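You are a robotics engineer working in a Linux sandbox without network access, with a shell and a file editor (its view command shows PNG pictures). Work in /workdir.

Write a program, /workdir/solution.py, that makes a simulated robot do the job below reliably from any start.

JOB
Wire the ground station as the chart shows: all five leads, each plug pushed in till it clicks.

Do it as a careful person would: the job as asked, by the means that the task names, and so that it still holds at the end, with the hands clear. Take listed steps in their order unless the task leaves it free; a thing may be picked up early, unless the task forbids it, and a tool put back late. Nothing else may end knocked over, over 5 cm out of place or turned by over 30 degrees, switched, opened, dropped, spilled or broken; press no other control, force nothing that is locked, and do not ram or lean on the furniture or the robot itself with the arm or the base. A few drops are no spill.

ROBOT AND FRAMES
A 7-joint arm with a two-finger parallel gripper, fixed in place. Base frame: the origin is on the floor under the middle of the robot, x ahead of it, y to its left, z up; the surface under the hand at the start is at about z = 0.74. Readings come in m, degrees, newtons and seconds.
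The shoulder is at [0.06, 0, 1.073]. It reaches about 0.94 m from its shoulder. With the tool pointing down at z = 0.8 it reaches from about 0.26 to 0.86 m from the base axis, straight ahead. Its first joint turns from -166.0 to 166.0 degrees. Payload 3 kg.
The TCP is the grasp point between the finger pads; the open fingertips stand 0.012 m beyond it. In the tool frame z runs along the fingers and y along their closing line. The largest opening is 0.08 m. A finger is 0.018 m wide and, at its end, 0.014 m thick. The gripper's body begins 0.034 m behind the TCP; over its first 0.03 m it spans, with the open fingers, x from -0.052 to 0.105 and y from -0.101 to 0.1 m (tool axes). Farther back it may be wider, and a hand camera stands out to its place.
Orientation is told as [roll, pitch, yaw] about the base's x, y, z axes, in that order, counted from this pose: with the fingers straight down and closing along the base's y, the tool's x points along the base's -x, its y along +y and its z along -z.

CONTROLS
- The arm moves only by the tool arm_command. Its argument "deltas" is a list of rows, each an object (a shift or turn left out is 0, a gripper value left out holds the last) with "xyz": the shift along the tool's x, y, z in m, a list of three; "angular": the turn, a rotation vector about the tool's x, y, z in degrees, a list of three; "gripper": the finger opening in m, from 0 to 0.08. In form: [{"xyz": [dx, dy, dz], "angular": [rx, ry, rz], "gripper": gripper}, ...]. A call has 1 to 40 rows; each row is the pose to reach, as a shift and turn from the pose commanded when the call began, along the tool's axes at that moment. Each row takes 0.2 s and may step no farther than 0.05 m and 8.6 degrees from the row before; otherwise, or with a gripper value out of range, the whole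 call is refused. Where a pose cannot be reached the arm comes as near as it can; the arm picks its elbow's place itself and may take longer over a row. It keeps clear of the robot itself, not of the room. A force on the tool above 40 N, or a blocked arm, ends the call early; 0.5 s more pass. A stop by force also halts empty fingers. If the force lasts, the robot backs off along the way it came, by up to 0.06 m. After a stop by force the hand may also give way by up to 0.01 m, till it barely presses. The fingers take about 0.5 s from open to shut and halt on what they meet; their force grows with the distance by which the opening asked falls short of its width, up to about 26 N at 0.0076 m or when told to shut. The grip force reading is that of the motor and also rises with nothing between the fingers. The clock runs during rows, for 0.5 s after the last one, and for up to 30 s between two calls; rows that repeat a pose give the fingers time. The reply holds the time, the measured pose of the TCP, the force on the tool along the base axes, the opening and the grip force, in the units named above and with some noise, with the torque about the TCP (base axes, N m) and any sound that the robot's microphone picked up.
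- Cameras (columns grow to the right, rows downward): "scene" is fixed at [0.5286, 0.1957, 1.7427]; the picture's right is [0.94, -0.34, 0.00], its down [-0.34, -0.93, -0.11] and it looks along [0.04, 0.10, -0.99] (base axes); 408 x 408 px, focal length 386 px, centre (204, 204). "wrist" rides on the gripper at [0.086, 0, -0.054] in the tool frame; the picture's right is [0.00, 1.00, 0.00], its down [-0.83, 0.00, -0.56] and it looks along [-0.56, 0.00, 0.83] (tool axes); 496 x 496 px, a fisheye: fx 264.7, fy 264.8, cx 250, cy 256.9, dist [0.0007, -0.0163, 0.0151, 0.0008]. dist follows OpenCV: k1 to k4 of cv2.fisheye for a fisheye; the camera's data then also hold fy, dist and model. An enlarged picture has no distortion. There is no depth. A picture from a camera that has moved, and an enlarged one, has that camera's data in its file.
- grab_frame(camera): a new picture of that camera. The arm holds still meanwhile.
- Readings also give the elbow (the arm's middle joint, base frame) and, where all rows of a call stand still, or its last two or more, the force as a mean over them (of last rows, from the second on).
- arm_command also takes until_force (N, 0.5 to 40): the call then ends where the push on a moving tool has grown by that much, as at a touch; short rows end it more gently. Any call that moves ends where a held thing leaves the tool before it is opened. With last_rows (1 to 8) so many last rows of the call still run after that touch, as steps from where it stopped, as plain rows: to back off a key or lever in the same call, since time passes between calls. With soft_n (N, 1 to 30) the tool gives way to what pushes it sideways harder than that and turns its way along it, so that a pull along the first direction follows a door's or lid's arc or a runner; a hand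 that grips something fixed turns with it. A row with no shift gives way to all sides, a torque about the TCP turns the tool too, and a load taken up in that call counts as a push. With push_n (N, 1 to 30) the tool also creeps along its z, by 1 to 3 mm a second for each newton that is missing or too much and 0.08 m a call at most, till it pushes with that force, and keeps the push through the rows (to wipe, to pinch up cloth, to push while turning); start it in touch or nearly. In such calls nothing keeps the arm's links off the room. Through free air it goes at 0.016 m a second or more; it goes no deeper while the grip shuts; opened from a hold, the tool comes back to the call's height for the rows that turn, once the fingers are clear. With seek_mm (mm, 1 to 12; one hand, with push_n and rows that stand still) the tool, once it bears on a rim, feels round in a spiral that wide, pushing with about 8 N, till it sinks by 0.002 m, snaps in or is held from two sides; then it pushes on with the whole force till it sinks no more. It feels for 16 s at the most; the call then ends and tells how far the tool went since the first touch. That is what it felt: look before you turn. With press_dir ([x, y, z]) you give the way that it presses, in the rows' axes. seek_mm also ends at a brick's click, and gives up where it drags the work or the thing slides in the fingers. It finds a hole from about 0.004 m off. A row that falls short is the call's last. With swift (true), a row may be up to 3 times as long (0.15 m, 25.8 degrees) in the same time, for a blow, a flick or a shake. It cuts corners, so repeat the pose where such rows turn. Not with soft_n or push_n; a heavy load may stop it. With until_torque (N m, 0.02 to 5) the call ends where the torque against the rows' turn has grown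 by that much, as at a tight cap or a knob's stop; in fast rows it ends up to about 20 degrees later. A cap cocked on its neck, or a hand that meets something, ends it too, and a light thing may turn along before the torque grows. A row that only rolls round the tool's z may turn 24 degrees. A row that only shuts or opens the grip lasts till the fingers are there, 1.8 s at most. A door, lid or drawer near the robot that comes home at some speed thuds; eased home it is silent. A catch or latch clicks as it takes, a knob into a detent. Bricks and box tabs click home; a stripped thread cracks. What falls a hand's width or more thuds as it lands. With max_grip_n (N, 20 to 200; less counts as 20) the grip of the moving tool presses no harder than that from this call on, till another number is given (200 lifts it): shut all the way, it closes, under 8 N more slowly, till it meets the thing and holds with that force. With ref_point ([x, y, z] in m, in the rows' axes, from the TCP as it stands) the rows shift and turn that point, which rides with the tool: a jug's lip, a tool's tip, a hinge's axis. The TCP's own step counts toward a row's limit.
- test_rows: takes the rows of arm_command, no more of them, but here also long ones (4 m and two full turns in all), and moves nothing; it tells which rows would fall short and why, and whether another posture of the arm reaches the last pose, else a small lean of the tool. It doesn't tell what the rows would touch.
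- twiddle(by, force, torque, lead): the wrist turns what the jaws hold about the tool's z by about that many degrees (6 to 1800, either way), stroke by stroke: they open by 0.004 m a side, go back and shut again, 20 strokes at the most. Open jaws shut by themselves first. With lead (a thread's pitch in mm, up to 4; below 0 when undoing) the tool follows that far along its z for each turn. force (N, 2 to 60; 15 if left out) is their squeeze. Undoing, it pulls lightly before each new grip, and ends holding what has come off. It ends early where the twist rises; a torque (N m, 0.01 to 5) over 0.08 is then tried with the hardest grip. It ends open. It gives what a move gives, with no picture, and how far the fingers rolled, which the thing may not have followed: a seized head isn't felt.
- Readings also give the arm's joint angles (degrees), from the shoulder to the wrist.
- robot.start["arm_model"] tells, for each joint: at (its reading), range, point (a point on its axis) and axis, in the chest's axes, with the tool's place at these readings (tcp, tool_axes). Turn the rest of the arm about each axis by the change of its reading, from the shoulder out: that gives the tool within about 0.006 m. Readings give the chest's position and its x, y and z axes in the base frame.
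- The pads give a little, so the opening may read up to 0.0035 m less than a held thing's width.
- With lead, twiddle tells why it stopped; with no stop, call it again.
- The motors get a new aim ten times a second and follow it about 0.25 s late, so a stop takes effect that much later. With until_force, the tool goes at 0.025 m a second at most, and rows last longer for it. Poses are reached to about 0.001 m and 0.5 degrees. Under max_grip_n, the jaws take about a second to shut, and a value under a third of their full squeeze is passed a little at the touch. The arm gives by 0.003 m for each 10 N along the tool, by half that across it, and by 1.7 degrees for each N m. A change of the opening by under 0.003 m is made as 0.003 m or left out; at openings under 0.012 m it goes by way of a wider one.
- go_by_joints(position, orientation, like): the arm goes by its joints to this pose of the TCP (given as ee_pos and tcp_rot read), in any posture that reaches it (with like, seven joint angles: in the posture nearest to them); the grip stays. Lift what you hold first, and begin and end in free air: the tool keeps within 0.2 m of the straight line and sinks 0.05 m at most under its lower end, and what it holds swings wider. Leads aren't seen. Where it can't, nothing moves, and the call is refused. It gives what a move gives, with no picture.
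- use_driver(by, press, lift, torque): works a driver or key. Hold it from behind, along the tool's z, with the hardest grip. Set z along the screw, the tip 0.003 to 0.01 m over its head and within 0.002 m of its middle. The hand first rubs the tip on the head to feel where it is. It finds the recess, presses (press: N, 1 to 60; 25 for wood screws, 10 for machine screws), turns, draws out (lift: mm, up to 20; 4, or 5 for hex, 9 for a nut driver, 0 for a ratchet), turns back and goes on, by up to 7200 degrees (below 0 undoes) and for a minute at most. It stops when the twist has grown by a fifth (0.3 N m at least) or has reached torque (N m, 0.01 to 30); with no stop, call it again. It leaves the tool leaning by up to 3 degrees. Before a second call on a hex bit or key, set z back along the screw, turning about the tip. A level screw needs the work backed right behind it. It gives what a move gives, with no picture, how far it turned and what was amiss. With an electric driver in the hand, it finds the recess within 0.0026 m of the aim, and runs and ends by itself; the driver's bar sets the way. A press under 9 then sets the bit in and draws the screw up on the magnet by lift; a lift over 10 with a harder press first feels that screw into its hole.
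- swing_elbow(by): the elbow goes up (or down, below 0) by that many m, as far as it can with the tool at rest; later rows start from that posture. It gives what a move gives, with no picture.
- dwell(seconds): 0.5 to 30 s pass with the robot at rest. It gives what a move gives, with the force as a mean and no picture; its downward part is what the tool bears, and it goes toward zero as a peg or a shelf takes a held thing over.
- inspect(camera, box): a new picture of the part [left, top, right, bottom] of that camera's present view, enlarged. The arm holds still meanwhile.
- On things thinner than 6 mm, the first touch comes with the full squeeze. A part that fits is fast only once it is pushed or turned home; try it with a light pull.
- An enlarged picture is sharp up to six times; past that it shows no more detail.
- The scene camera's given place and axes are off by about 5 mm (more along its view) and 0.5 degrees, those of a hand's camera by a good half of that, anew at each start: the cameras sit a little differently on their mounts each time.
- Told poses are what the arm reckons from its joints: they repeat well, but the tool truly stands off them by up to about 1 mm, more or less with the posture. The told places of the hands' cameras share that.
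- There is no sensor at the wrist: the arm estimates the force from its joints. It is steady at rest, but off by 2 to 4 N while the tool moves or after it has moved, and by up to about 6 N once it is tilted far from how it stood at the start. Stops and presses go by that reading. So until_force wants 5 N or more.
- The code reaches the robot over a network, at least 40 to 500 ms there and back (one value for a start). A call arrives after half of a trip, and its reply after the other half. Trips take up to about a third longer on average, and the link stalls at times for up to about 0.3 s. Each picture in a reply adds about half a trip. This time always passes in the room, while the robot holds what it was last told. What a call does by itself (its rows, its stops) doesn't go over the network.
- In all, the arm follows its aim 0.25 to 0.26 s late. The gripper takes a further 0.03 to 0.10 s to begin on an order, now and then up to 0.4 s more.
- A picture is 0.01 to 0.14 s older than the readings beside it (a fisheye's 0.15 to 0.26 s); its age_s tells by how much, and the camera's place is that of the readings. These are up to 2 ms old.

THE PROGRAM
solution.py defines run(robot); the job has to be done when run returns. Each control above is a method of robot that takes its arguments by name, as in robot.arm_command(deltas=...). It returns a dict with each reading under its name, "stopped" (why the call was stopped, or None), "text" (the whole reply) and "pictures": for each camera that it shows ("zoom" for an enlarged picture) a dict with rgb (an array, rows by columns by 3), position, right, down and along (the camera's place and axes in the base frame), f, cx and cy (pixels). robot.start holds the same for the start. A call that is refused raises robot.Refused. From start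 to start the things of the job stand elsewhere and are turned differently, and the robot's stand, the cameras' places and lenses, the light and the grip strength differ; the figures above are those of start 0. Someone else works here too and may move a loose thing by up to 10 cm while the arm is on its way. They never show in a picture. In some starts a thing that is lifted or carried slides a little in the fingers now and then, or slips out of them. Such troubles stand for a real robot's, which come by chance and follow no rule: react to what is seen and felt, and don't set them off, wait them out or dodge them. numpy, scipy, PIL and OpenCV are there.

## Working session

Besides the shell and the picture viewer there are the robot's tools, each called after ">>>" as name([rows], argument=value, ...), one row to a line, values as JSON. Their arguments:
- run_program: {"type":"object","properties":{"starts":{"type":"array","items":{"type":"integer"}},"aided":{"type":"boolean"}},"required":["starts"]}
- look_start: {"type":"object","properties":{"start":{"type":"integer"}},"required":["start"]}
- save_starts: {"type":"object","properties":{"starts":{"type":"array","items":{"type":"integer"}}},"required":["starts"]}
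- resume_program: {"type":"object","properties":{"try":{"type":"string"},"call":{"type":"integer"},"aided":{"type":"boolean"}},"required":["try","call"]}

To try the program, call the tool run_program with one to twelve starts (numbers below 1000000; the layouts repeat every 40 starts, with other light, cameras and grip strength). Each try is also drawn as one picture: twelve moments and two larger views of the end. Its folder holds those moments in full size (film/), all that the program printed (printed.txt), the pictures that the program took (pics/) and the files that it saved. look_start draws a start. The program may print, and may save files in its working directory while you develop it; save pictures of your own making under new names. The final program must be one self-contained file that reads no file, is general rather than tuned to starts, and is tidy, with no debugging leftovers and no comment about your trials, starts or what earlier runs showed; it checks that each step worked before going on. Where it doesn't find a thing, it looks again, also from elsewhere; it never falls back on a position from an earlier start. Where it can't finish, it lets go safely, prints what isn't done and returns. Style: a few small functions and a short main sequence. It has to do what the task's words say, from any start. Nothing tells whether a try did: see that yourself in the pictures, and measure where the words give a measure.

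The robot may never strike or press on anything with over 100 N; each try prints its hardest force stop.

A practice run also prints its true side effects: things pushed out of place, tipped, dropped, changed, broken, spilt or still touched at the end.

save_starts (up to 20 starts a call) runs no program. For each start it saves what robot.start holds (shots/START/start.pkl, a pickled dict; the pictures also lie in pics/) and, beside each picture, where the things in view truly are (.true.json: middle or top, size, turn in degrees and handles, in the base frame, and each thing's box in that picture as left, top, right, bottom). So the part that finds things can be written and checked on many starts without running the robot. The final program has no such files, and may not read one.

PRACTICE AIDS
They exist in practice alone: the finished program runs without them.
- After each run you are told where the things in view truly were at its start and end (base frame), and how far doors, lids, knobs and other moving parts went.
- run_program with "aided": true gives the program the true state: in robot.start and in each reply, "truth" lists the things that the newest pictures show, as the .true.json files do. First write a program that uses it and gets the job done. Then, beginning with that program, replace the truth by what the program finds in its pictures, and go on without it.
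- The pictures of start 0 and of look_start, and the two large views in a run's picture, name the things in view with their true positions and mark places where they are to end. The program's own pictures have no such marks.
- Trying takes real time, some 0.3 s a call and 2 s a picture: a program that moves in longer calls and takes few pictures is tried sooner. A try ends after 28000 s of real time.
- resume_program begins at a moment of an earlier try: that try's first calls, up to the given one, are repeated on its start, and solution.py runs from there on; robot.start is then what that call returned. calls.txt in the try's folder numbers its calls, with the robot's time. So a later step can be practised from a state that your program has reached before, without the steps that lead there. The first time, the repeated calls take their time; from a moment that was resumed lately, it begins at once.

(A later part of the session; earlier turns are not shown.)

```bash
cd /workdir && cat > dev.py <<'E'
import json,pickle,glob,numpy as np,cv2
def load(path):
    """picture png + json -> dict"""
    d=json.load(open(path[:-4]+'.json'))
    for k in('position','right','down','along','dist'):
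        if k in d: d[k]=np.array(d[k],float)
    d['rgb']=cv2.imread(path)[:,:,::-1].copy()
    return d
def start(s): return pickle.load(open(f'/workdir/shots/{s}/start.pkl','rb'))
def truth(s):
    T={}
    for c in('scene','wrist'):
        for t in json.load(open(f'/workdir/shots/{s}/pics/000_{c}.true.json'))['things']:
            T[(t['name'],tuple(t['centre']))]=t
    return list(T.values())
def axes(p): return np.array([p['right'],p['down'],p['along']])
def project(p,X):
    c=(np.asarray(X,float)-p['position'])@axes(p).T
    if p.get('model')=='fisheye':
        r=np.hypot(c[...,0],c[...,1]); t=np.arctan2(r,c[...,2]); k=p['dist']
        td=t*(1+k[0]*t**2+k[1]*t**4+k[2]*t**6+k[3]*t**8); s=td/np.maximum(r,1e-9)
    else: s=1/c[...,2]
    return np.stack([p['cx']+p['f']*c[...,0]*s,p['cy']+p.get('fy',p['f'])*c[...,1]*s],-1)
def ray(p,uv):
    uv=np.asarray(uv,float)
    x=(uv[...,0]-p['cx'])/p['f']; y=(uv[...,1]-p['cy'])/p.get('fy',p['f'])
    if p.get('model')=='fisheye':
        td=np.hypot(x,y); t=td.copy(); k=p['dist']
        for _ in range(10): t=td/(1+k[0]*t**2+k[1]*t**4+k[2]*t**6+k[3]*t**8)
        s=np.sin(t)/np.maximum(td,1e-9); c=np.stack([x*s,y*s,np.cos(t)],-1)
    else:
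        c=np.stack([x,y,np.ones_like(x)],-1); c/=np.linalg.norm(c,axis=-1,keepdims=True)
    return c@axes(p)
def onz(p,uv,z):
    d=ray(p,uv); return p['position']+d*((z-p['position'][2])/d[...,2])[...,None]
def save(path,rgb): cv2.imwrite(path,np.ascontiguousarray(rgb[:,:,::-1]))
E
python3 -c "
from dev import *
p=start(0)['pictures']['scene']
for uv in [(367,368),(470,412),(400,307),(502,348),(783,567),(908,612)]:
    print(onz(p,np.array(uv)/3,0.785))
for s in range(40):
    for t in truth(s):
        if 'chart' in t['name']: print(s,t)
" | head -12
python3 -c "
from PIL import Image
s=408
W=Image.new('RGB',(300*5,300*4))
for i in range(20):
    W.paste(Image.open(f'shots/{20+i}/pics/000_scene.png').resize((300,300),Image.LANCZOS),((i%5)*300,(i//5)*300))
W.save(f'tmp/m.png')"
```

```text
[0.43924897 0.56156906 0.785     ]
[0.50907804 0.49551436 0.785     ]
[0.48291799 0.60293298 0.785     ]
[0.55304321 0.53909105 0.785     ]
[0.71130623 0.28135572 0.785     ]
[0.79558235 0.21071097 0.785     ]
13 {'name': 'wiring chart', 'centre': [0.707, 0.59, 0.888], 'size': [0.42, 0.168, 0.295], 'yaw': -49.0, 'tilt': 0, 'foot_top_z': [0.74, 1.035], 'box': [263, 248, 538, 467]}
```

View /workdir/tmp/m.png

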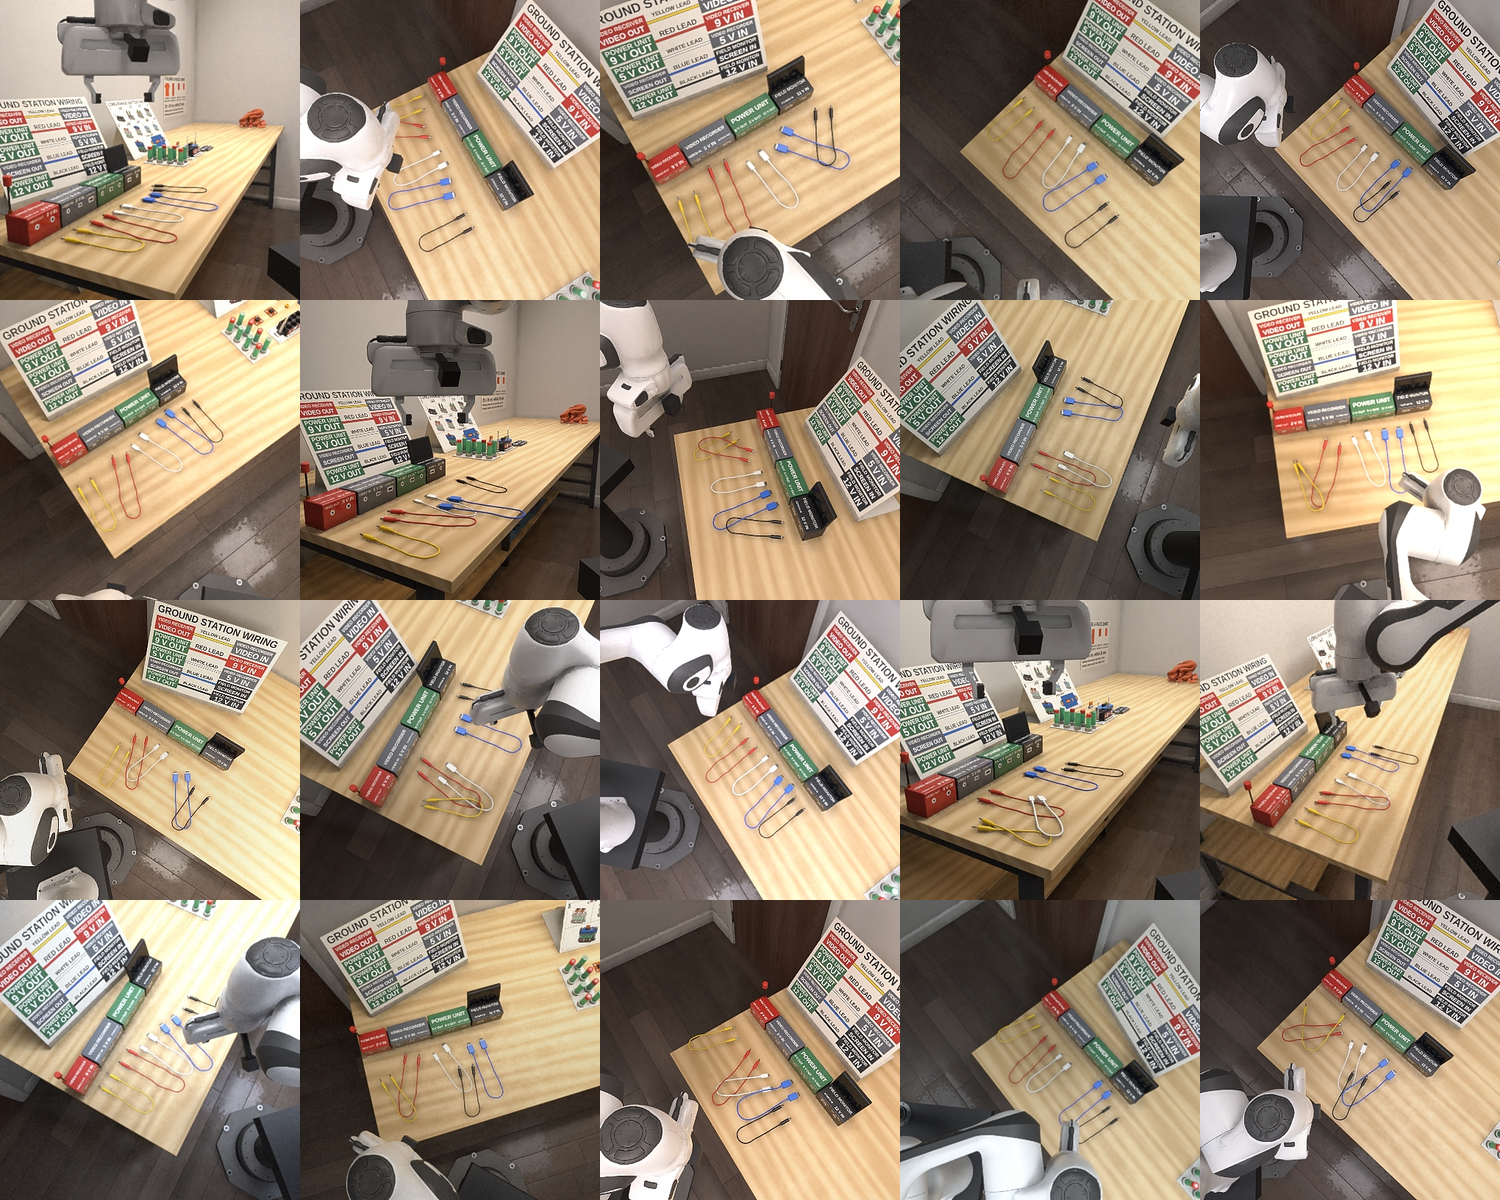

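```bash
cd /workdir && cat > solution.py <<'E'
import time, pickle
import numpy as np
from scipy.spatial.transform import Rotation as Rot
R0=np.diag([-1.,1,-1])
def rot(yaw,pitch=0,roll=0): return Rot.from_euler('xyz',[roll,pitch,yaw],degrees=True).as_matrix()@R0
class Arm:
    def __init__(s,robot):
        s.r=robot; s.last=robot.start; s.p=np.array(robot.start['ee_pos']); r=robot.start['tcp_rot']; s.R=rot(r[2],r[1],r[0])
    def go(s,p,R,grip=None,step=0.04,**kw):
        d=s.R.T@(np.array(p)-s.p); w=Rot.from_matrix(s.R.T@R).as_rotvec(degrees=True)
        n=int(max(1,np.ceil(np.linalg.norm(d)/step),np.ceil(np.linalg.norm(w)/8)))
        rows=[{'xyz':(d*i/n).tolist(),'angular':(w*i/n).tolist()} for i in range(1,n+1)]
        if grip is not None:
            for r in rows: r['gripper']=grip
        t=time.time()
        s.last=s.r.arm_command(deltas=rows,**kw); s.p=np.array(p); s.R=R
        print('go',np.round(p,4),'real',round(time.time()-t,2),list(s.last['pictures']),'\n',s.last['text'])
        return s.last
def run(robot):
    a=Arm(robot)
    print(robot.start.keys())
    yaw=45.5; n=np.array([np.cos(np.radians(yaw)),np.sin(np.radians(yaw)),0]); u=np.array([n[1],-n[0],0])
    o=np.array([0.439,0.5616,0.74])
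    r=a.go(o+0.25*u-0.10*n+[0,0,0.25],rot(yaw))
    print(r.keys())
    t=time.time(); r=robot.grab_frame(camera='wrist'); print(time.time()-t, r['text'])
    for k in (0.045,0.17,0.31,0.44):
        a.go(o+k*u-0.03*n+[0,0,0.09],rot(yaw))
        robot.grab_frame(camera='wrist')
        t=time.time(); r=robot.inspect(camera='wrist',box=[140,190,360,410]); print(time.time()-t,r['text'],{k:(v if k!='rgb' else v.shape) for k,v in r['pictures']['zoom'].items()})
    t=time.time(); r=robot.inspect(camera='scene',box=[100,90,300,290]); print(time.time()-t,r['text'],{k:(v if k!='rgb' else v.shape) for k,v in r['pictures']['zoom'].items()})
    print(robot.dwell(seconds=0.5)['text'])
E
```

```text
(no output)
```

>>> run_program(starts=[0], aided=true)

```text
start 0: the program ran to its end; ended at 12 s after 16 calls; force stops 0; side effects: none; picture: runs/004_start0/film.png
truly, at the start (base frame, m): yellow lead middle [0.363, 0.388, 0.742]; yellow lead plug middle [0.383, 0.485, 0.745], turned -25.0 degrees; yellow lead plug middle [0.426, 0.465, 0.745], turned -25.0 degrees; red lead middle [0.412, 0.339, 0.742]; red lead plug middle [0.488, 0.431, 0.745], turned -51.0 degrees; red lead plug middle [0.514, 0.392, 0.745], turned -52.0 degrees; white lead middle [0.477, 0.303, 0.742]; white lead plug middle [0.551, 0.374, 0.744], turned -59.0 degrees; white lead plug middle [0.573, 0.331, 0.744], turned -61.0 degrees; blue lead middle [0.577, 0.18, 0.742]; blue lead plug middle [0.63, 0.285, 0.745], turned -38.0 degrees; blue lead plug middle [0.667, 0.255, 0.745], turned -38.0 degrees; black lead middle [0.644, 0.098, 0.742]; black lead plug middle [0.64, 0.195, 0.745], turned -11.0 degrees; black lead plug middle [0.687, 0.186, 0.745], turned -11.0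 degrees
truly, at the end (base frame, m): yellow lead middle [0.363, 0.388, 0.742]; yellow lead plug middle [0.383, 0.485, 0.745], turned -25.0 degrees; yellow lead plug middle [0.426, 0.465, 0.745], turned -25.0 degrees; red lead middle [0.412, 0.339, 0.742]; red lead plug middle [0.488, 0.431, 0.745], turned -51.0 degrees; red lead plug middle [0.514, 0.392, 0.745], turned -52.0 degrees; white lead middle [0.477, 0.303, 0.742]; white lead plug middle [0.551, 0.374, 0.744], turned -59.0 degrees; white lead plug middle [0.573, 0.331, 0.744], turned -61.0 degrees; blue lead middle [0.577, 0.18, 0.742]; blue lead plug middle [0.63, 0.285, 0.745], turned -38.0 degrees; blue lead plug middle [0.667, 0.255, 0.745], turned -38.0 degrees; black lead middle [0.644, 0.098, 0.742]; black lead plug middle [0.64, 0.195, 0.745], turned -11.0 degrees; black lead plug middle [0.687, 0.186, 0.745], turned -11.0 degrees; wiring chart middle [0.789, 0.58, 0.888], turned -36.0 degrees
7]), 'right': array([-0.7125,  0.7017,  0.0008]), 'down': array([0.5804, 0.5888, 0.5625]), 'along': array([ 0.3942,  0.4013, -0.8268]), 'f': 490.9, 'cx': 247.8, 'cy': 142.8, 'age_s': 0.223, 'rgb': (496, 496, 3)}
go [0.6391 0.3229 0.83  ] real 0.52 [] 
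 t: 8.9
ee_pos: [0.6388, 0.323, 0.8307]
tcp_rot: [0.2, 0.0, 45.4]
wrist_force: [0.3, -0.4, 0.0]
wrist_torque: [0.03, 0.03, -0.19]
finger_gap: 0.0799
finger_force: 0.1
joint angles: [29.7, 38.0, -0.6, 100.7, 0.8, 41.4, -16.8]
elbow: [0.2859, 0.1279, 1.2711]
joints allow a turn about the tool's z of: [160.0, -220.0]
chest position: [0.0, -0.0002, 1.0729]
chest axes: [[1.0, -0.0001, 0.0], [0.0001, 1.0, 0.0001], [0.0, -0.0001, 1.0]]
0.6815457344055176 1.85 times; it has an f, cx and cy of its own {'position': array([0.5786, 0.2631, 0.8841]), 'right': array([-0.7122,  0.7019,  0.0011]), 'down': array([0.5807, 0.5884, 0.5627]), 'along': array([ 0.3943,  0.4014, -0.8267]), 'f': 490.9, 'cx': 247.8, 'cy': 142.8, 'age_s': 0.226, 'rgb': (496, 496, 3)}
go [0.7318 0.2318 0.83  ] real 0.52 [] 
 t: 10.8
ee_pos: [0.7312, 0.2323, 0.8298]
tcp_rot: [0.2, 0.0, 45.5]
wrist_force: [-0.2, -2.6, 2.1]
wrist_torque: [0.23, -0.18, -0.13]
finger_gap: 0.0799
finger_force: 0.1
joint angles: [20.1, 45.6, -1.3, 86.7, 1.5, 47.8, -27.2]
elbow: [0.327, 0.0958, 1.2351]
joints allow a turn about the tool's z of: [170.0, -200.0]
chest position: [0.0, -0.0002, 1.0729]
chest axes: [[1.0, -0.0001, 0.0], [0.0001, 1.0, 0.0], [0.0, 0.0, 1.0]]
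0.543820858001709 1.85 times; it has an f, cx and cy of its own {'position': array([0.6714, 0.1722, 0.8835]), 'right': array([-0.7125,  0.7017,  0.0011]), 'down': array([0.5805, 0.5886, 0.5628]), 'along': array([ 0.3942,  0.4016, -0.8266]), 'f': 490.9, 'cx': 247.8, 'cy': 142.8, 'age_s': 0.195, 'rgb': (496, 496, 3)}
0.3167693614959717 2.04 times; it has an f, cx and cy of its own {'position': array([0.5286, 0.1957, 1.7427]), 'right': array([ 0.9404, -0.34  ,  0.    ]), 'down': array([-0.338 , -0.9348, -0.1088]), 'along': array([ 0.037 ,  0.1024, -0.9941]), 'f': 788.2, 'cx': 212.2, 'cy': 232.6, 'age_s': 0.071, 'rgb': (408, 408, 3)}
t: 12.3
ee_pos: [0.731, 0.2328, 0.83]
tcp_rot: [0.1, 0.0, 45.5]
wrist_force: [-0.2, -2.5, 2.1]
mean force: [-0.25, -2.42, 2.06]
wrist_torque: [0.23, -0.18, -0.12]
finger_gap: 0.0799
finger_force: 0.0
joint angles: [20.2, 45.6, -1.3, 86.8, 1.4, 47.7, -27.2]
elbow: [0.327, 0.0958, 1.2351]
chest position: [0.0, -0.0001, 1.0729]
chest axes: [[1.0, 0.0, 0.0], [0.0, 1.0, 0.0], [0.0, 0.0, 1.0]]
```

```bash
cd /workdir && ls runs/004_start0 runs/004_start0/pics; cat runs/004_start0/calls.txt | cut -c1-150; head -c 2500 runs/004_start0/printed.txt; cat >> dev.py <<'E'
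def montage(files,out,cols=4,size=None):
    ims=[cv2.imread(f) if isinstance(f,str) else np.ascontiguousarray(f[:,:,::-1]) for f in files]
    if size: ims=[cv2.resize(i,(size,int(size*i.shape[0]/i.shape[1])),interpolation=cv2.INTER_AREA if size<i.shape[1] else cv2.INTER_CUBIC) for i in ims]
    h=max(i.shape[0] for i in ims); w=max(i.shape[1] for i in ims); rows=-(-len(ims)//cols)
    W=np.zeros((rows*h,min(cols,len(ims))*w,3),np.uint8)
    for k,i in enumerate(ims): W[k//cols*h:k//cols*h+i.shape[0],k%cols*w:k%cols*w+i.shape[1]]=i
    cv2.imwrite(out,W)
E
python3 -c "
from dev import *
f=sorted(glob.glob('runs/004_start0/pics/*.png'));print(f)
montage([x for x in f if 'zoom' in x][:4]+[x for x in f if 'wrist' in x][1:3],'tmp/m.png',3)"
```

```text
runs/004_start0:
calls.txt
film
film.png
pics
printed.txt
solution.py

runs/004_start0/pics:
000_scene.json
000_scene.png
000_wrist.json
000_wrist.png
002_wrist.json
002_wrist.png
004_wrist.json
004_wrist.png
005_zoom.json
005_zoom.png
008_wrist.json
008_wrist.png
009_zoom.json
009_zoom.png
011_wrist.json
011_wrist.png
012_zoom.json
012_zoom.png
014_wrist.json
014_wrist.png
015_zoom.json
015_zoom.png
016_zoom.json
016_zoom.png
1 1.8 s arm_command
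2 1.9 s grab_frame
3 4.7 s arm_command
4 4.8 s grab_frame
5 4.9 s inspect
6 7.1 s arm_command
7 7.2 s grab_frame
8 7.3 s inspect
9 8.9 s arm_command
10 9.0 s grab_frame
11 9.2 s inspect
12 10.8 s arm_command
13 10.8 s grab_frame
14 11.0 s inspect
15 11.1 s inspect
16 12.3 s dwell
dict_keys(['stopped', 'text', 't', 'ee_pos', 'tcp_rot', 'wrist_force', 'wrist_torque', 'finger_gap', 'finger_force', 'joint angles', 'elbow', 'chest position', 'chest axes', 'truth', 'pictures', 'arm_model'])
go [0.5472 0.315  0.99  ] real 0.59 [] 
 t: 1.8
ee_pos: [0.5474, 0.3151, 0.9908]
tcp_rot: [0.2, 0.1, 45.7]
wrist_force: [-0.1, 0.3, 1.4]
wrist_torque: [-0.05, -0.13, 0.02]
finger_gap: 0.0799
finger_force: 0.1
joint angles: [35.5, 10.6, -2.8, 117.2, 0.9, 52.3, -13.5]
elbow: [0.176, 0.078, 1.368]
joints allow a turn about the tool's z of: [130.0, -200.0]
chest position: [-0.0002, -0.0002, 1.0729]
chest axes: [[1.0, 0.0, 0.0002], [0.0, 1.0, 0.0001], [-0.0002, -0.0001, 1.0]]
dict_keys(['stopped', 'text', 't', 'ee_pos', 'tcp_rot', 'wrist_force', 'wrist_torque', 'finger_gap', 'finger_force', 'joint angles', 'elbow', "joints allow a turn about the tool's z of", 'chest position', 'chest axes', 'truth', 'pictures'])
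0.9578812122344971 taken
go [0.4501 0.5087 0.83  ] real 0.98 [] 
 t: 4.7
ee_pos: [0.4504, 0.5088, 0.8301]
tcp_rot: [0.1, 0.0, 45.5]
wrist_force: [0.8, -2.4, 2.2]
wrist_torque: [0.16, 0.04, -0.07]
finger_gap: 0.0799
finger_force: 0.0
joint angles: [49.5, 34.9, 3.2, 106.3, -2.7, 38.8, 8.7]
elbow: [0.218, 0.192, 1.285]
joints allow a turn about the tool's z of: [140.0, -250.0]
chest position: [0.0, -0.0001, 1.0729]
chest axes: [[1.0, 0.0, 0.0], [0.0, 1.0, 0.0], [0.0, 0.0, 1.0]]
0.7344036102294922 1.85 times; it has an f, cx and cy of its own {'position': array([0.3904, 0.4485, 0.8838]), 'right': array([-7.127e-01,  7.015e-01,  7.000e-04]), 'down': array([0.5803, 0.5889, 0.5625]), 'along': array([ 0.3941,  0.4013, -0.8268]), 'f': 490.9, 'cx': 247.8, 'cy': 142.8, 'age_s': 0.219, 'rgb': (496, 496, 3)}
go [0.5392 0.421  0.83  ] real 0.72 [] 
 t: 7.1
ee_pos: [0.5389, 0.4216, 0.8303]
tcp_rot: [0.1, 0.0, 45.5]
wrist_force: [1.0, -0.6, 1.4]
wrist_torque: [0.03, 0.18, -0.06]
finger_gap: 0.0799
finger_force: 0.0
joint angles: [40.9, 34.5, 0.4, 107.1, -0.2, 38.4, -4.0]
elbow: [0.2462, 0.162, 1.287]
joints allow a turn about the tool's z of: [150.0, -240.0]
chest position: [0.0, -0.0001, 1.0729]
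chest axes: [[1.0, 0.0, 0.0], [0.0, 1.0, 0.0], [0.0, 0.0, 1.0]]
0.6280882358551025 1.85 times; it has an f, cx and cy of its own {'position': array([0.4791, 0.361 , 0.8837]), 'right': array([-0.7125,  0.7017,  0.0008]), 'down': array([0.5804, 0.5888, 0.5625]), 'along': array([ 0.3942,  0.4013, -0.8268]), 'f': 490.9, 'cx': 247.8, 'cy': 142.8, 'age_s': 0.223, 'rgb': (496, 4['runs/004_start0/pics/000_scene.png', 'runs/004_start0/pics/000_wrist.png', 'runs/004_start0/pics/002_wrist.png', 'runs/004_start0/pics/004_wrist.png', 'runs/004_start0/pics/005_zoom.png', 'runs/004_start0/pics/008_wrist.png', 'runs/004_start0/pics/009_zoom.png', 'runs/004_start0/pics/011_wrist.png', 'runs/004_start0/pics/012_zoom.png', 'runs/004_start0/pics/014_wrist.png', 'runs/004_start0/pics/015_zoom.png', 'runs/004_start0/pics/016_zoom.png']
```

View /workdir/tmp/m.png

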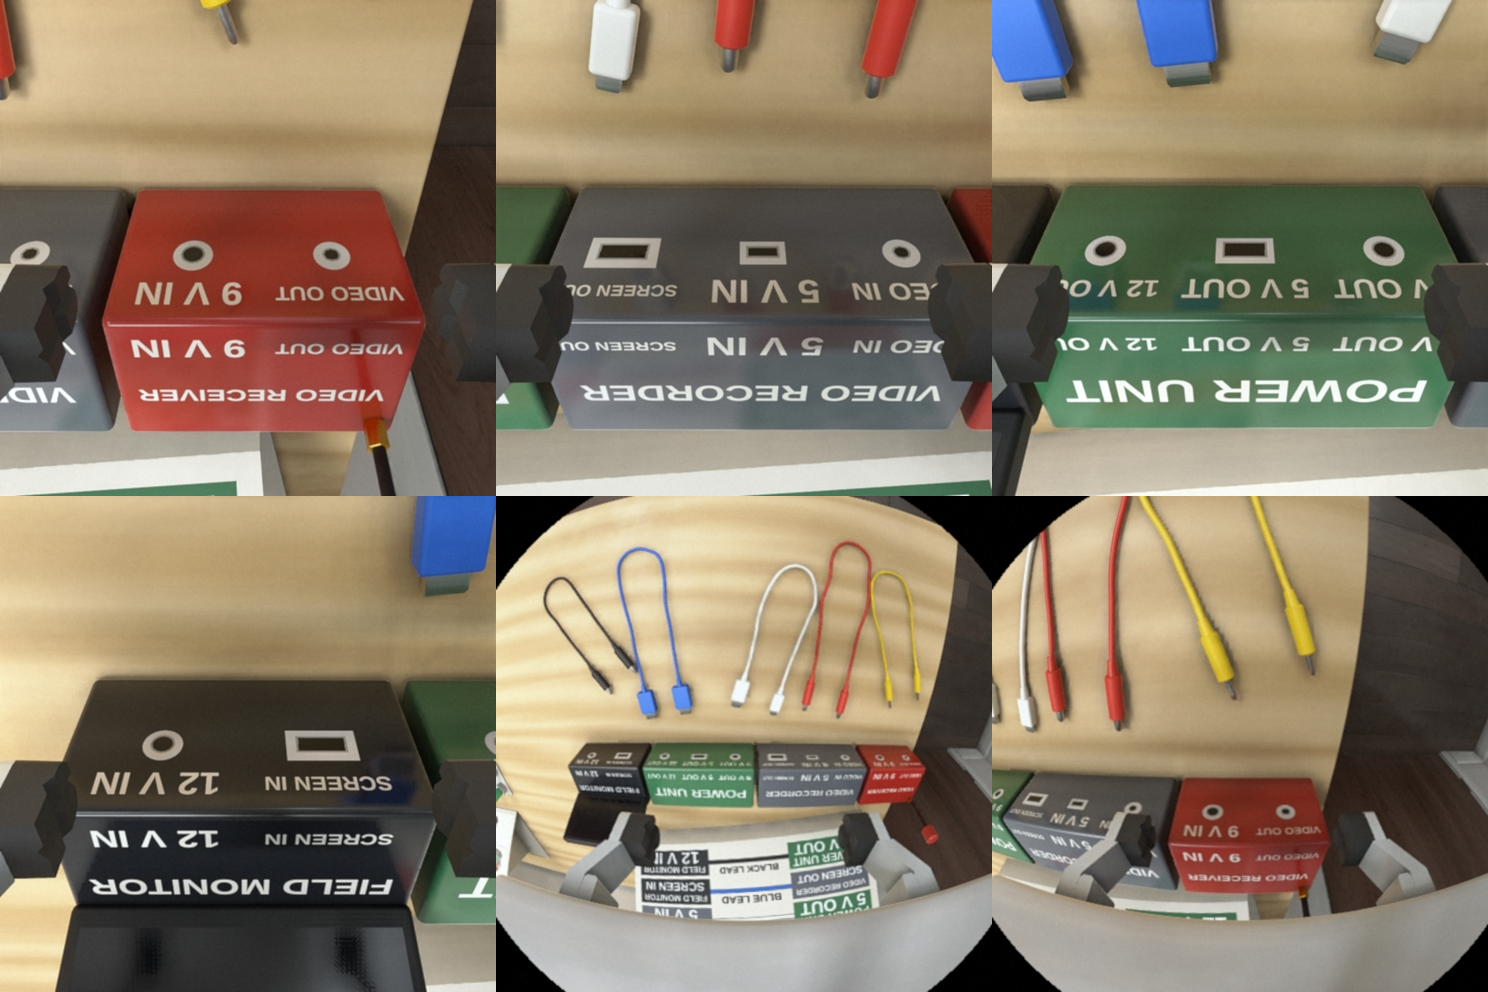

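```bash
cd /workdir && python3 - <<'E'
s=open('solution.py').read()
s=s[:s.index('def run(robot)')]
s=s.replace("""        print('go',np.round(p,4),'real',round(time.time()-t,2),list(s.last['pictures']),'\\n',s.last['text'])\n""","""        L=s.last; print('go',np.round(p,4),'err',np.round((np.array(L['ee_pos'])-p)*1e3,1),L['tcp_rot'],L['wrist_force'],L['finger_gap'],L['stopped'])\n""")
s+='''
def project(p,X):
    c=(np.asarray(X,float)-p['position'])@np.array([p['right'],p['down'],p['along']]).T
    r=np.hypot(c[...,0],c[...,1]); t=np.arctan2(r,c[...,2]); k=p['dist']
    td=t*(1+k[0]*t**2+k[1]*t**4+k[2]*t**6+k[3]*t**8); s=td/np.maximum(r,1e-9)
    return np.stack([p['cx']+p['f']*c[...,0]*s,p['cy']+p.get('fy',p['f'])*c[...,1]*s],-1)
def camnow(robot,a):
    w=robot.start['pictures']['wrist']; r=robot.start['tcp_rot']; Rs=rot(r[2],r[1],r[0]); M=a.R@Rs.T
    return dict(w,position=a.p+M@(w['position']-np.array(robot.start['ee_pos'])),right=M@w['right'],down=M@w['down'],along=M@w['along'])
LOG=[]
def zoom(robot,a,X,half):
    u,v=project(camnow(robot,a),X)
    u=min(max(u,half),495-half); v=min(max(v,half),495-half)
    r=robot.inspect(camera='wrist',box=[int(u-half),int(v-half),int(u+half),int(v+half)])
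    LOG.append(dict(pic=r['pictures']['zoom'],read={k:v for k,v in a.last.items() if k!='pictures'}))
    return r
'''
open('base0.py','w').write(s)
s+='''
def run(robot):
    a=Arm(robot)
    yaw=45.5; n=np.array([np.cos(np.radians(yaw)),np.sin(np.radians(yaw)),0]); u=np.array([n[1],-n[0],0])
    o=np.array([0.439,0.5616,0.74])
    a.go(o+0.25*u-0.10*n+[0,0,0.2],rot(yaw))
    for k in (0.045,0.17,0.31,0.44):
        for (dn,h,dy,pit) in ((0.05,0.05,0,0),(0.1,0.14,0,0),(0.05,0.06,30,0),(0.05,0.06,-30,0),(0.05,0.13,0,15)):
            a.go(o+k*u-dn*n+[0,0,h]+u*np.tan(np.radians(dy))*dn,rot(yaw+dy,pit))
            a.last=robot.dwell(seconds=0.5)
            zoom(robot,a,o+k*u+[0,0,0.025],110 if h<0.1 else 75)
    for t in robot.start['truth']['things'] if isinstance(robot.start['truth'],dict) else robot.start['truth']:
        if 'plug' in t['name']:
            c=np.array(t['centre']); y=t['yaw']+90; d=np.array([np.cos(np.radians(y)),np.sin(np.radians(y)),0])
            a.go(c+0.05*d+[0,0,0.07],rot(y))
            a.last=robot.dwell(seconds=0.5)
            zoom(robot,a,c,70)
    a.go(a.p+[0,0,0.1],a.R,grip=0.011); a.last=robot.dwell(seconds=1)
    zoom(robot,a,a.p,70)
    pickle.dump(LOG,open('log.pkl','wb'))
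'''
open('solution.py','w').write(s)
E
```

```text
(no output)
```

>>> run_program(starts=[0], aided=true)

```text
start 0: the program ran to its end; ended at 88 s after 94 calls; force stops 0; side effects: none; picture: runs/005_start0/film.png
truly, at the start (base frame, m): yellow lead middle [0.363, 0.388, 0.742]; yellow lead plug middle [0.383, 0.485, 0.745], turned -25.0 degrees; yellow lead plug middle [0.426, 0.465, 0.745], turned -25.0 degrees; red lead middle [0.412, 0.339, 0.742]; red lead plug middle [0.488, 0.431, 0.745], turned -51.0 degrees; red lead plug middle [0.514, 0.392, 0.745], turned -52.0 degrees; white lead middle [0.477, 0.303, 0.742]; white lead plug middle [0.551, 0.374, 0.744], turned -59.0 degrees; white lead plug middle [0.573, 0.331, 0.744], turned -61.0 degrees; blue lead middle [0.577, 0.18, 0.742]; blue lead plug middle [0.63, 0.285, 0.745], turned -38.0 degrees; blue lead plug middle [0.667, 0.255, 0.745], turned -38.0 degrees; black lead middle [0.644, 0.098, 0.742]; black lead plug middle [0.64, 0.195, 0.745], turned -11.0 degrees; black lead plug middle [0.687, 0.186, 0.745], turned -11.0 degrees
truly, at the end (base frame, m): yellow lead middle [0.363, 0.388, 0.742]; yellow lead plug middle [0.383, 0.485, 0.745], turned -25.0 degrees; yellow lead plug middle [0.426, 0.465, 0.745], turned -25.0 degrees; red lead middle [0.412, 0.339, 0.742]; red lead plug middle [0.488, 0.431, 0.745], turned -51.0 degrees; red lead plug middle [0.514, 0.392, 0.745], turned -52.0 degrees; white lead middle [0.477, 0.303, 0.742]; white lead plug middle [0.551, 0.374, 0.744], turned -59.0 degrees; white lead plug middle [0.573, 0.331, 0.744], turned -61.0 degrees; blue lead middle [0.577, 0.18, 0.742]; blue lead plug middle [0.63, 0.285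, 0.745], turned -38.0 degrees; blue lead plug middle [0.667, 0.255, 0.745], turned -38.0 degrees; black lead middle [0.644, 0.098, 0.742]; black lead plug middle [0.64, 0.195, 0.745], turned -11.0 degrees; black lead plug middle [0.687, 0.186, 0.745], turned -11.0 degrees; wiring chart middle [0.789, 0.58, 0.888], turned -36.0 degrees
err [-0.1  0.4  0.8] [0.0, 14.8, 45.7] [-0.1, 0.9, 1.3] 0.0799 None
go [0.5252 0.4068 0.79  ] err [-0.6  0.1  0.1] [0.2, 0.2, 45.8] [-1.1, -0.9, 0.7] 0.0799 None
go [0.4902 0.3711 0.88  ] err [ 0.1 -0.2 -1. ] [0.0, 0.1, 45.7] [0.8, -0.9, 0.0] 0.0799 None
go [0.5458 0.3865 0.8   ] err [ 0.1 -0.   0.4] [0.1, 0.0, 75.8] [-0.9, -2.0, 1.0] 0.0799 None
go [0.5046 0.427  0.8   ] err [0.2 0.3 0.3] [0.2, 0.0, 15.4] [0.4, -0.9, 3.6] 0.0799 None
go [0.5252 0.4068 0.87  ] err [-0.1 -0.1  0.6] [0.0, 15.0, 45.6] [-1.0, -1.0, 1.0] 0.0799 None
go [0.6251 0.3087 0.79  ] err [-0.4  0.3  0.2] [0.0, -0.1, 45.4] [-0.4, 0.7, 1.9] 0.0799 None
go [0.59  0.273 0.88 ] err [-0.5 -0.8  0. ] [-0.1, -0.2, 45.3] [0.9, -0.1, 1.0] 0.0799 None
go [0.6457 0.2884 0.8   ] err [0.  0.3 1.1] [-0.1, 0.2, 75.6] [-0.7, -0.4, 2.2] 0.0799 None
go [0.6045 0.3289 0.8   ] err [ 0.1 -0.4  0.6] [0.0, -0.1, 15.4] [0.0, -0.3, 2.8] 0.0799 None
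go [0.6251 0.3087 0.87  ] err [0.1 0.  0.7] [0.3, 14.9, 45.6] [-0.3, -0.5, 0.4] 0.0799 None
go [0.7178 0.2175 0.79  ] err [-0.3  0.1 -0.3] [-0.1, 0.0, 45.5] [0.1, -0.5, 1.3] 0.0799 None
go [0.6827 0.1819 0.88  ] err [ 0.1  0.2 -0.4] [-0.2, -0.2, 45.5] [-1.1, -0.5, 0.4] 0.0799 None
go [0.7384 0.1973 0.8   ] err [0.6 0.5 0.6] [0.1, 0.1, 75.8] [-0.2, -0.7, 2.3] 0.0799 None
go [0.6972 0.2378 0.8   ] err [ 0.1  0.1 -0.1] [0.1, -0.1, 15.3] [0.9, -2.0, 1.4] 0.0799 None
go [0.7178 0.2175 0.87  ] err [-0.4 -0.8 -0.1] [0.2, 14.9, 45.8] [-0.1, -1.0, 1.3] 0.0799 None
go [0.4041 0.5303 0.815 ] err [-0.6 -0.   0.4] [0.1, 0.0, 65.1] [1.1, 0.3, 0.8] 0.0799 None
go [0.4471 0.5103 0.815 ] err [ 0.1 -0.5  0.2] [0.3, 0.0, 65.1] [-0.5, -0.2, 2.2] 0.0799 None
go [0.5269 0.4625 0.815 ] err [-0.9  0.3  0.3] [0.1, 0.0, 39.2] [-0.9, -0.2, 1.4] 0.0799 None
go [0.5534 0.4228 0.815 ] err [-0.7 -0.2  0. ] [0.1, 0.0, 38.0] [-0.8, -0.7, 2.0] 0.0799 None
go [0.5939 0.3998 0.814 ] err [ 0.2 -0.2  0.4] [0.1, 0.0, 31.2] [-0.3, -0.1, 1.5] 0.0799 None
go [0.6167 0.3552 0.814 ] err [-0.1  0.5  0.1] [0.2, 0.0, 29.2] [-1.9, 0.0, 0.8] 0.0799 None
go [0.6608 0.3244 0.815 ] err [ 0.3 -0.4  0.3] [-0.1, 0.1, 52.0] [0.4, 0.0, 1.6] 0.0799 None
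go [0.6978 0.2944 0.815 ] err [ 0.1 -0.7  0.1] [0.0, 0.1, 51.9] [-1.1, -1.2, -0.1] 0.0799 None
go [0.6495 0.2441 0.815 ] err [-0.5  0.3  0. ] [-0.1, -0.1, 78.9] [0.1, -0.2, 1.4] 0.0799 None
go [0.6965 0.2351 0.815 ] err [-0.3  0.   0.1] [0.0, -0.1, 79.0] [-1.0, -1.5, 2.0] 0.0799 None
go [0.6965 0.2351 0.915 ] err [-0.6 -0.1  0. ] [0.0, 0.0, 78.9] [0.9, -0.1, 0.6] 0.0116 None
```

```bash
cd /workdir && ls runs/005_start0; python3 -c "
from dev import *
L=pickle.load(open('runs/005_start0/log.pkl','rb'))
im=[l['pic']['rgb'][::-1,::-1] for l in L]
montage([im[i] for i in (5,10,20,22,24,25,26,28,30)],'tmp/m.png',3,440)"
```

```text
calls.txt
film
film.png
log.pkl
pics
printed.txt
solution.py
```

View /workdir/tmp/m.png

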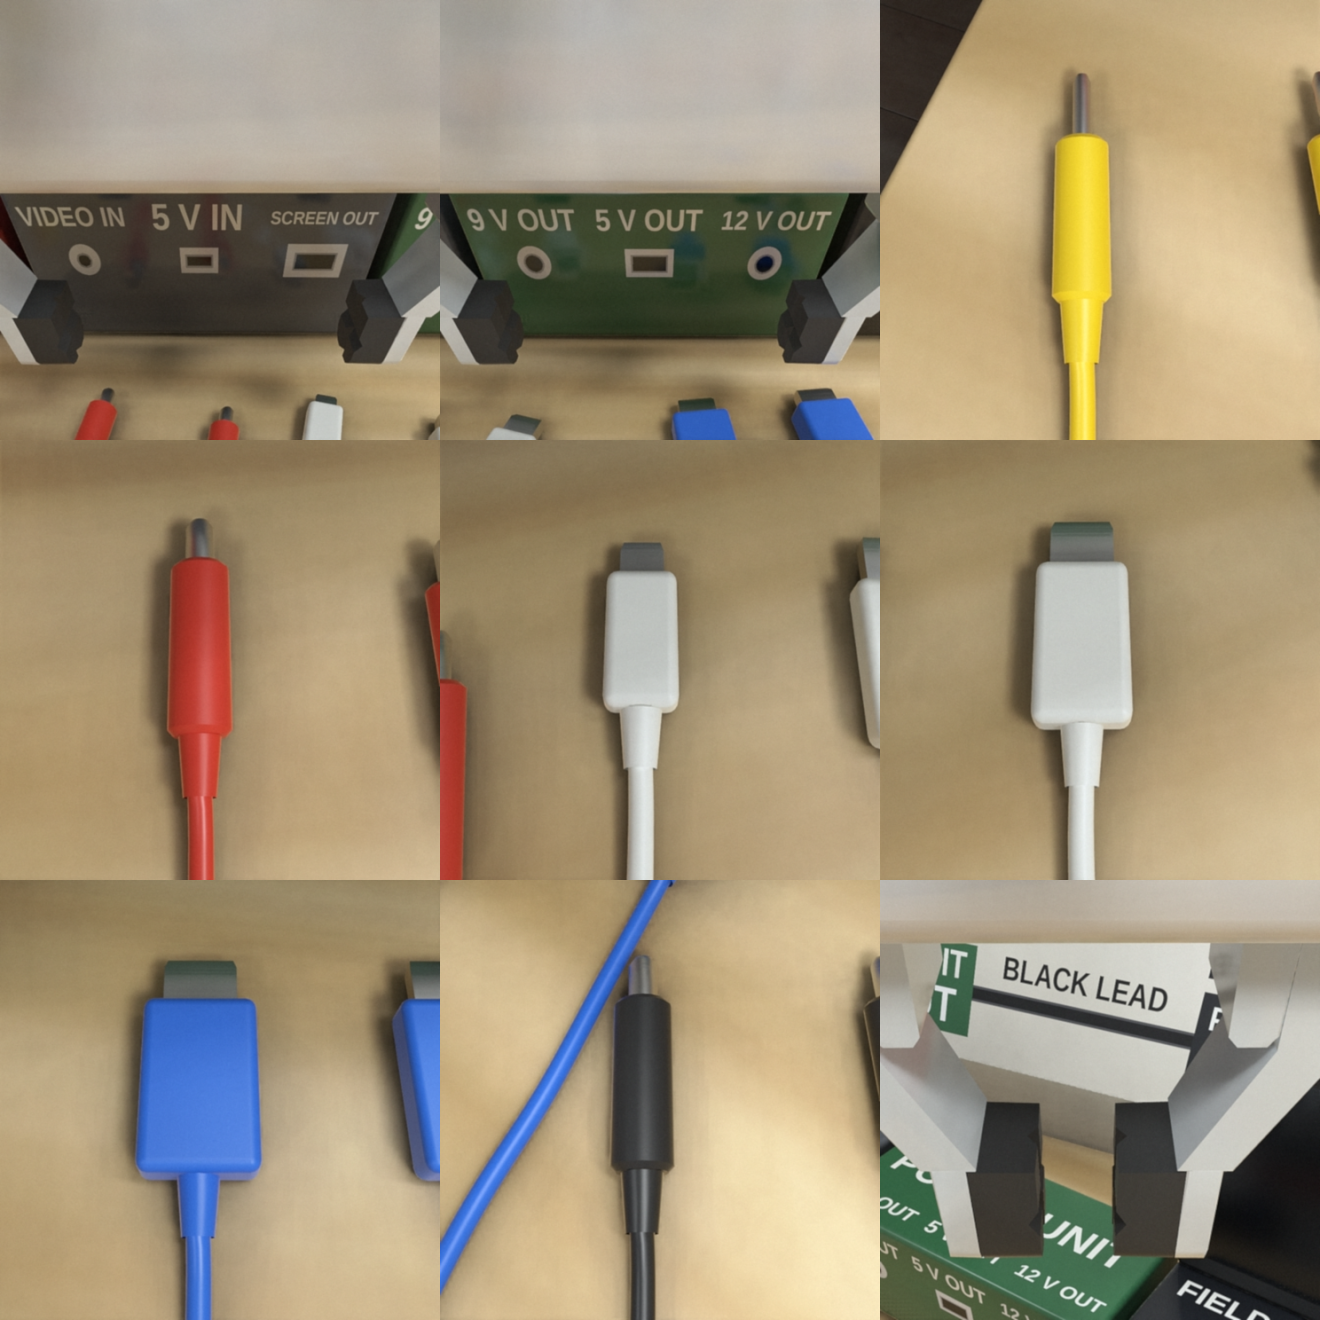

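```bash
cd /workdir && cat > tmp/ba0.py <<'E'
import sys; sys.path.insert(0,'/workdir')
from dev import *
from scipy.optimize import least_squares
from scipy.spatial.transform import Rotation as Rot
L=pickle.load(open('runs/005_start0/log.pkl','rb'))[:20]
yaw=45.5; n=np.array([np.cos(np.radians(yaw)),np.sin(np.radians(yaw)),0]); u=np.array([n[1],-n[0],0]); z=np.array([0,0,1.])
o=np.array([0.439,0.5616,0.74])
def warp(p,c,a,b,w,h,res):
    X=c+(np.arange(w)-(w-1)/2)[None,:,None]*res*a+(np.arange(h)-(h-1)/2)[:,None,None]*res*b
    uv=project(p,X).astype(np.float32)
    return cv2.remap(p['rgb'],uv[...,0],uv[...,1],cv2.INTER_CUBIC)
ims=[]
for i in (0,1,5,6,7,10,11,15,16):
    ims.append(warp(L[i]['pic'],o+0.25*u+0.03*z,u,-z,1500,210,1/3000))
montage(ims[:],'tmp/m.png',1)
E
python3 tmp/ba0.py; python3 -c "
import cv2
i=cv2.imread('/workdir/tmp/m.png'); import numpy as np
r=[i[k*210:(k+1)*210] for k in range(9)]
a=np.hstack([r[0][:,:310],r[2][:,310:720],r[5][:,720:1150],r[7][:,1150:]]); b=np.hstack([r[1][:,:310],r[3][:,310:720],r[6][:,720:1150],r[8][:,1150:]])
cv2.imwrite('/workdir/tmp/m.png',np.vstack([a,b]))"
```

```text
(no output)
```

View /workdir/tmp/m.png

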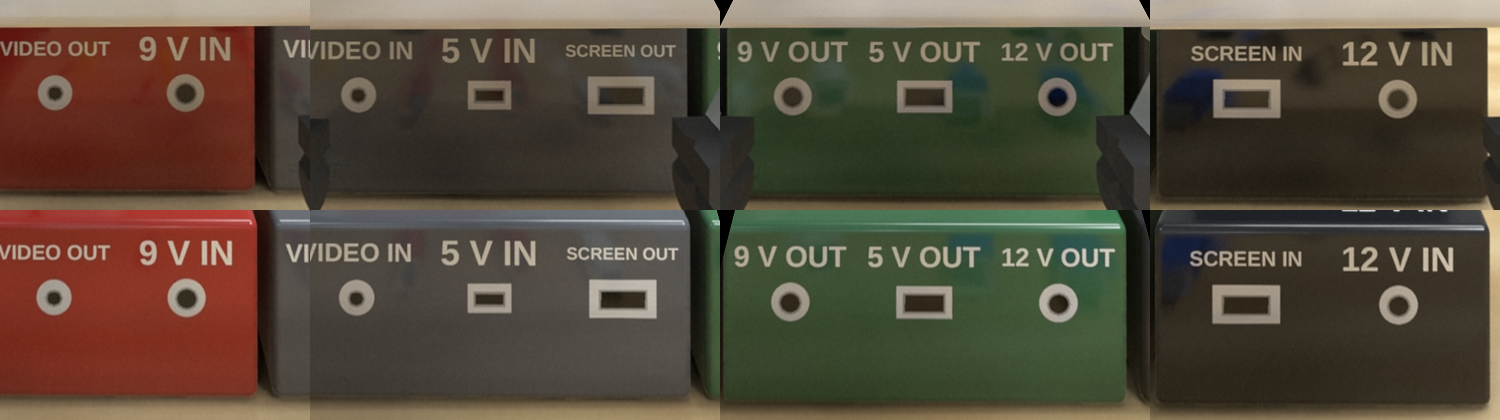

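```bash
cd /workdir && cat > tmp/ba1.py <<'E'
import sys; sys.path.insert(0,'/workdir')
from dev import *
from scipy.optimize import least_squares
from scipy.spatial.transform import Rotation as Rot
np.set_printoptions(suppress=True,linewidth=160)
L=pickle.load(open('runs/005_start0/log.pkl','rb'))[:20]
yaw=45.5; n=np.array([np.cos(np.radians(yaw)),np.sin(np.radians(yaw)),0]); u=np.array([n[1],-n[0],0]); z=np.array([0,0,1.])
o=np.array([0.439,0.5616,0.74])
def warp(p,c,a,b,w,h,res):
    X=c+(np.arange(w)-(w-1)/2)[None,:,None]*res*a+(np.arange(h)-(h-1)/2)[:,None,None]*res*b
    uv=project(p,X).astype(np.float32)
    return cv2.remap(p['rgb'],uv[...,0],uv[...,1],cv2.INTER_CUBIC)
U=np.array([18.3,62,119,163,207,263.7,308,352.3,415.3,466])/1e3
K=['j','b','j','c','h','b','a','b','h','b']
SZ={'j':(11.6,11.6),'b':(12.6,12.6),'c':(14.5,9.8),'a':(18.5,11),'h':(22,12.7)}
def tmpl(k,res):
    w,h=SZ[k]; W=int((w+4)/res/2)*2+1; H=int((h+4)/res/2)*2+1
    x=(np.arange(W)-W//2)[None]*res; y=(np.arange(H)-H//2)[:,None]*res
    d=np.hypot(x,y)-w/2 if k in 'jb' else np.maximum(abs(x)-w/2,abs(y)-h/2)
    return (np.clip(0.5-d/0.4,0,1)*np.clip(0.5+(d+2.8)/0.6,0,1)).astype(np.float32)
def find(p,c,k):
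    res=0.15; T=tmpl(k,res); m=40
    im=warp(p,c,u,-z,T.shape[1]+2*m,T.shape[0]+2*m,res/1e3).astype(np.float32).min(2)
    S=cv2.matchTemplate(im,T,cv2.TM_CCOEFF_NORMED); j,i=np.unravel_index(S.argmax(),S.shape)
    if not(0<i<2*m and 0<j<2*m): return None,0
    f=lambda a,b,c:0.5*(a-c)/(a-2*b+c)
    di=f(*S[j,i-1:i+2]); dj=f(*S[j-1:j+2,i])
    return project(p,c+(i+di-m)*res/1e3*u-(j+dj-m)*res/1e3*z),S.max()
obs=[]
for a,l in enumerate(L):
    for s in range(10):
        c=o+U[s]*u+0.034*z
        uv=project(l['pic'],c)
        if (uv<30).any() or (uv>466).any(): continue
        q,sc=find(l['pic'],c,K[s])
        if sc>0.8: obs.append((a,s,q))
print(len(obs))
def fix(p,x):
    A=axes(p); A2=Rot.from_rotvec(x[3:6]).as_matrix().T@A
    return dict(p,position=p['position']+x[:3]@A,right=A2[0],down=A2[1],along=A2[2])
def res(x):
    X=x[6:].reshape(-1,3)
    return np.concatenate([(project(fix(L[a]['pic'],x),X[s])-q)/L[a]['pic']['f']*np.linalg.norm(X[s]-L[a]['pic']['position'])*1e3 for a,s,q in obs])
x0=np.r_[np.zeros(6),np.concatenate([o+k*u+0.034*z for k in U])]
print('rms0',res(x0).std())
r=least_squares(res,x0,x_scale=1e-3,loss='soft_l1',f_scale=0.2); print('rms',res(r.x).std(), r.x[:3]*1e3,np.degrees(r.x[3:6]))
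C=np.linalg.inv(r.jac.T@r.jac)*res(r.x).var(); print('sd',np.sqrt(np.diag(C))[:9]*1e3)
X=r.x[6:].reshape(-1,3); d=X[-1]-X[0]; d[2]=0; d/=np.linalg.norm(d); nn=np.array([-d[1],d[0],0])
print(np.degrees(np.arctan2(nn[1],nn[0])),X[0]); print((np.c_[(X-X[0])@d,(X-X[0])@nn,X[:,2]-0.74]*1e3).round(2))
R=res(r.x).reshape(-1,2)
for a in range(20): print(a,[ (s,*R[k].round(2).tolist()) for k,(b,s,q) in enumerate(obs) if b==a])
pickle.dump((r.x,X),open('tmp/ba.pkl','wb'))
ims=[]
for s,a in ((0,0),(1,0),(3,5),(6,10),(4,5)):
    ims.append(warp(fix(L[a]['pic'],r.x),X[s],d,-z,301,201,1e-4))
montage(ims,'tmp/m.png',5)
for im in ims:
    g=im.astype(float).min(2)
    for prof in (g[95:106].mean(0),g[:,145:156].mean(1)):
        t=(prof.max()+np.percentile(prof,15))/2; b=prof>t; e=np.nonzero(b[1:]!=b[:-1])[0]
        print([round((k+(t-prof[k])/(prof[k+1]-prof[k])-(len(prof)-1)/2)*0.1,2) for k in e],end=' ')
    print()
E
python3 tmp/ba1.py | sed 's/np.float64//g'
```

```text
50
rms0 1.9694159082409792
rms 0.1292520697867652 [-0.92941617  3.17776968 -5.11288813] [-0.16256163 -0.06007219  0.48829704]
sd [0.43650897 0.30658645 0.53147847 1.08158282 0.79393731 4.65805459 0.16981841 0.16578156 0.35875391]
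44.93149458501601 [0.45831372 0.5548202  0.77575897]
[[  0.     0.    35.76]
 [ 46.18  -0.3   35.7 ]
 [100.09   0.29  36.  ]
 [146.16   0.    35.9 ]
 [192.25  -0.26  35.84]
 [245.18   0.32  35.9 ]
 [291.28   0.03  35.82]
 [337.33  -0.25  35.82]
 [398.06   0.35  35.92]
 [450.14  -0.    35.87]]
0 [(0, -0.17, -0.5), (1, -0.04, -0.48)]
1 [(0, 0.04, 0.21), (1, -0.02, 0.21)]
2 [(0, 0.02, 0.05), (1, -0.01, 0.01)]
3 [(0, 0.0, 0.09), (1, 0.0, 0.14)]
4 [(0, 0.1, -0.07), (1, 0.11, -0.08)]
5 [(2, -0.21, -0.01), (3, -0.14, -0.0), (4, -0.13, 0.03)]
6 [(2, -0.03, -0.17), (3, 0.0, -0.16), (4, 0.02, -0.14)]
7 [(2, 0.11, 0.26), (3, 0.08, 0.19), (4, 0.06, 0.15)]
8 [(2, 0.11, -0.11), (3, 0.08, -0.09), (4, 0.1, -0.08)]
9 [(2, -0.07, 0.07), (3, -0.09, 0.06), (4, -0.11, 0.03)]
10 [(5, 0.09, -0.3), (6, 0.1, -0.27), (7, 0.13, -0.26)]
11 [(5, -0.02, 0.01), (6, -0.03, 0.02), (7, -0.02, 0.03)]
12 [(5, -0.02, 0.05), (6, -0.01, 0.06), (7, -0.03, 0.05)]
13 [(5, -0.12, 0.08), (6, -0.07, 0.07), (7, -0.07, 0.11)]
14 [(5, 0.07, 0.09), (6, -0.0, 0.05), (7, -0.0, 0.01)]
15 [(8, -0.13, -0.07), (9, -0.12, -0.04)]
16 [(8, -0.05, -0.11), (9, -0.08, -0.12)]
17 [(8, 0.01, 0.04), (9, -0.02, 0.04)]
18 [(8, 0.17, 0.18), (9, 0.23, 0.19)]
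19 [(8, 0.07, -0.06), (9, 0.12, -0.12)]
[(-6.18), (-2.52), (2.41), (6.0)] [(-6.65), (-2.53), (2.21), (5.69)] 
[(-6.71), (-3.58), (3.53), (6.51)] [(-7.1), (-3.73), (3.27), (6.12)] 
[(-7.83), (-5.14), (4.89), (7.56)] [(-5.15), (-1.89), (2.17), (5.06)] 
[(-9.56), (-6.8), (7.02), (9.7)] [(-5.93), (-3.14), (2.96), (5.27)] 
[(-11.84), (-7.83), (7.91), (11.64)] [(-6.69), (-2.84), (3.3), (6.64)] 
```

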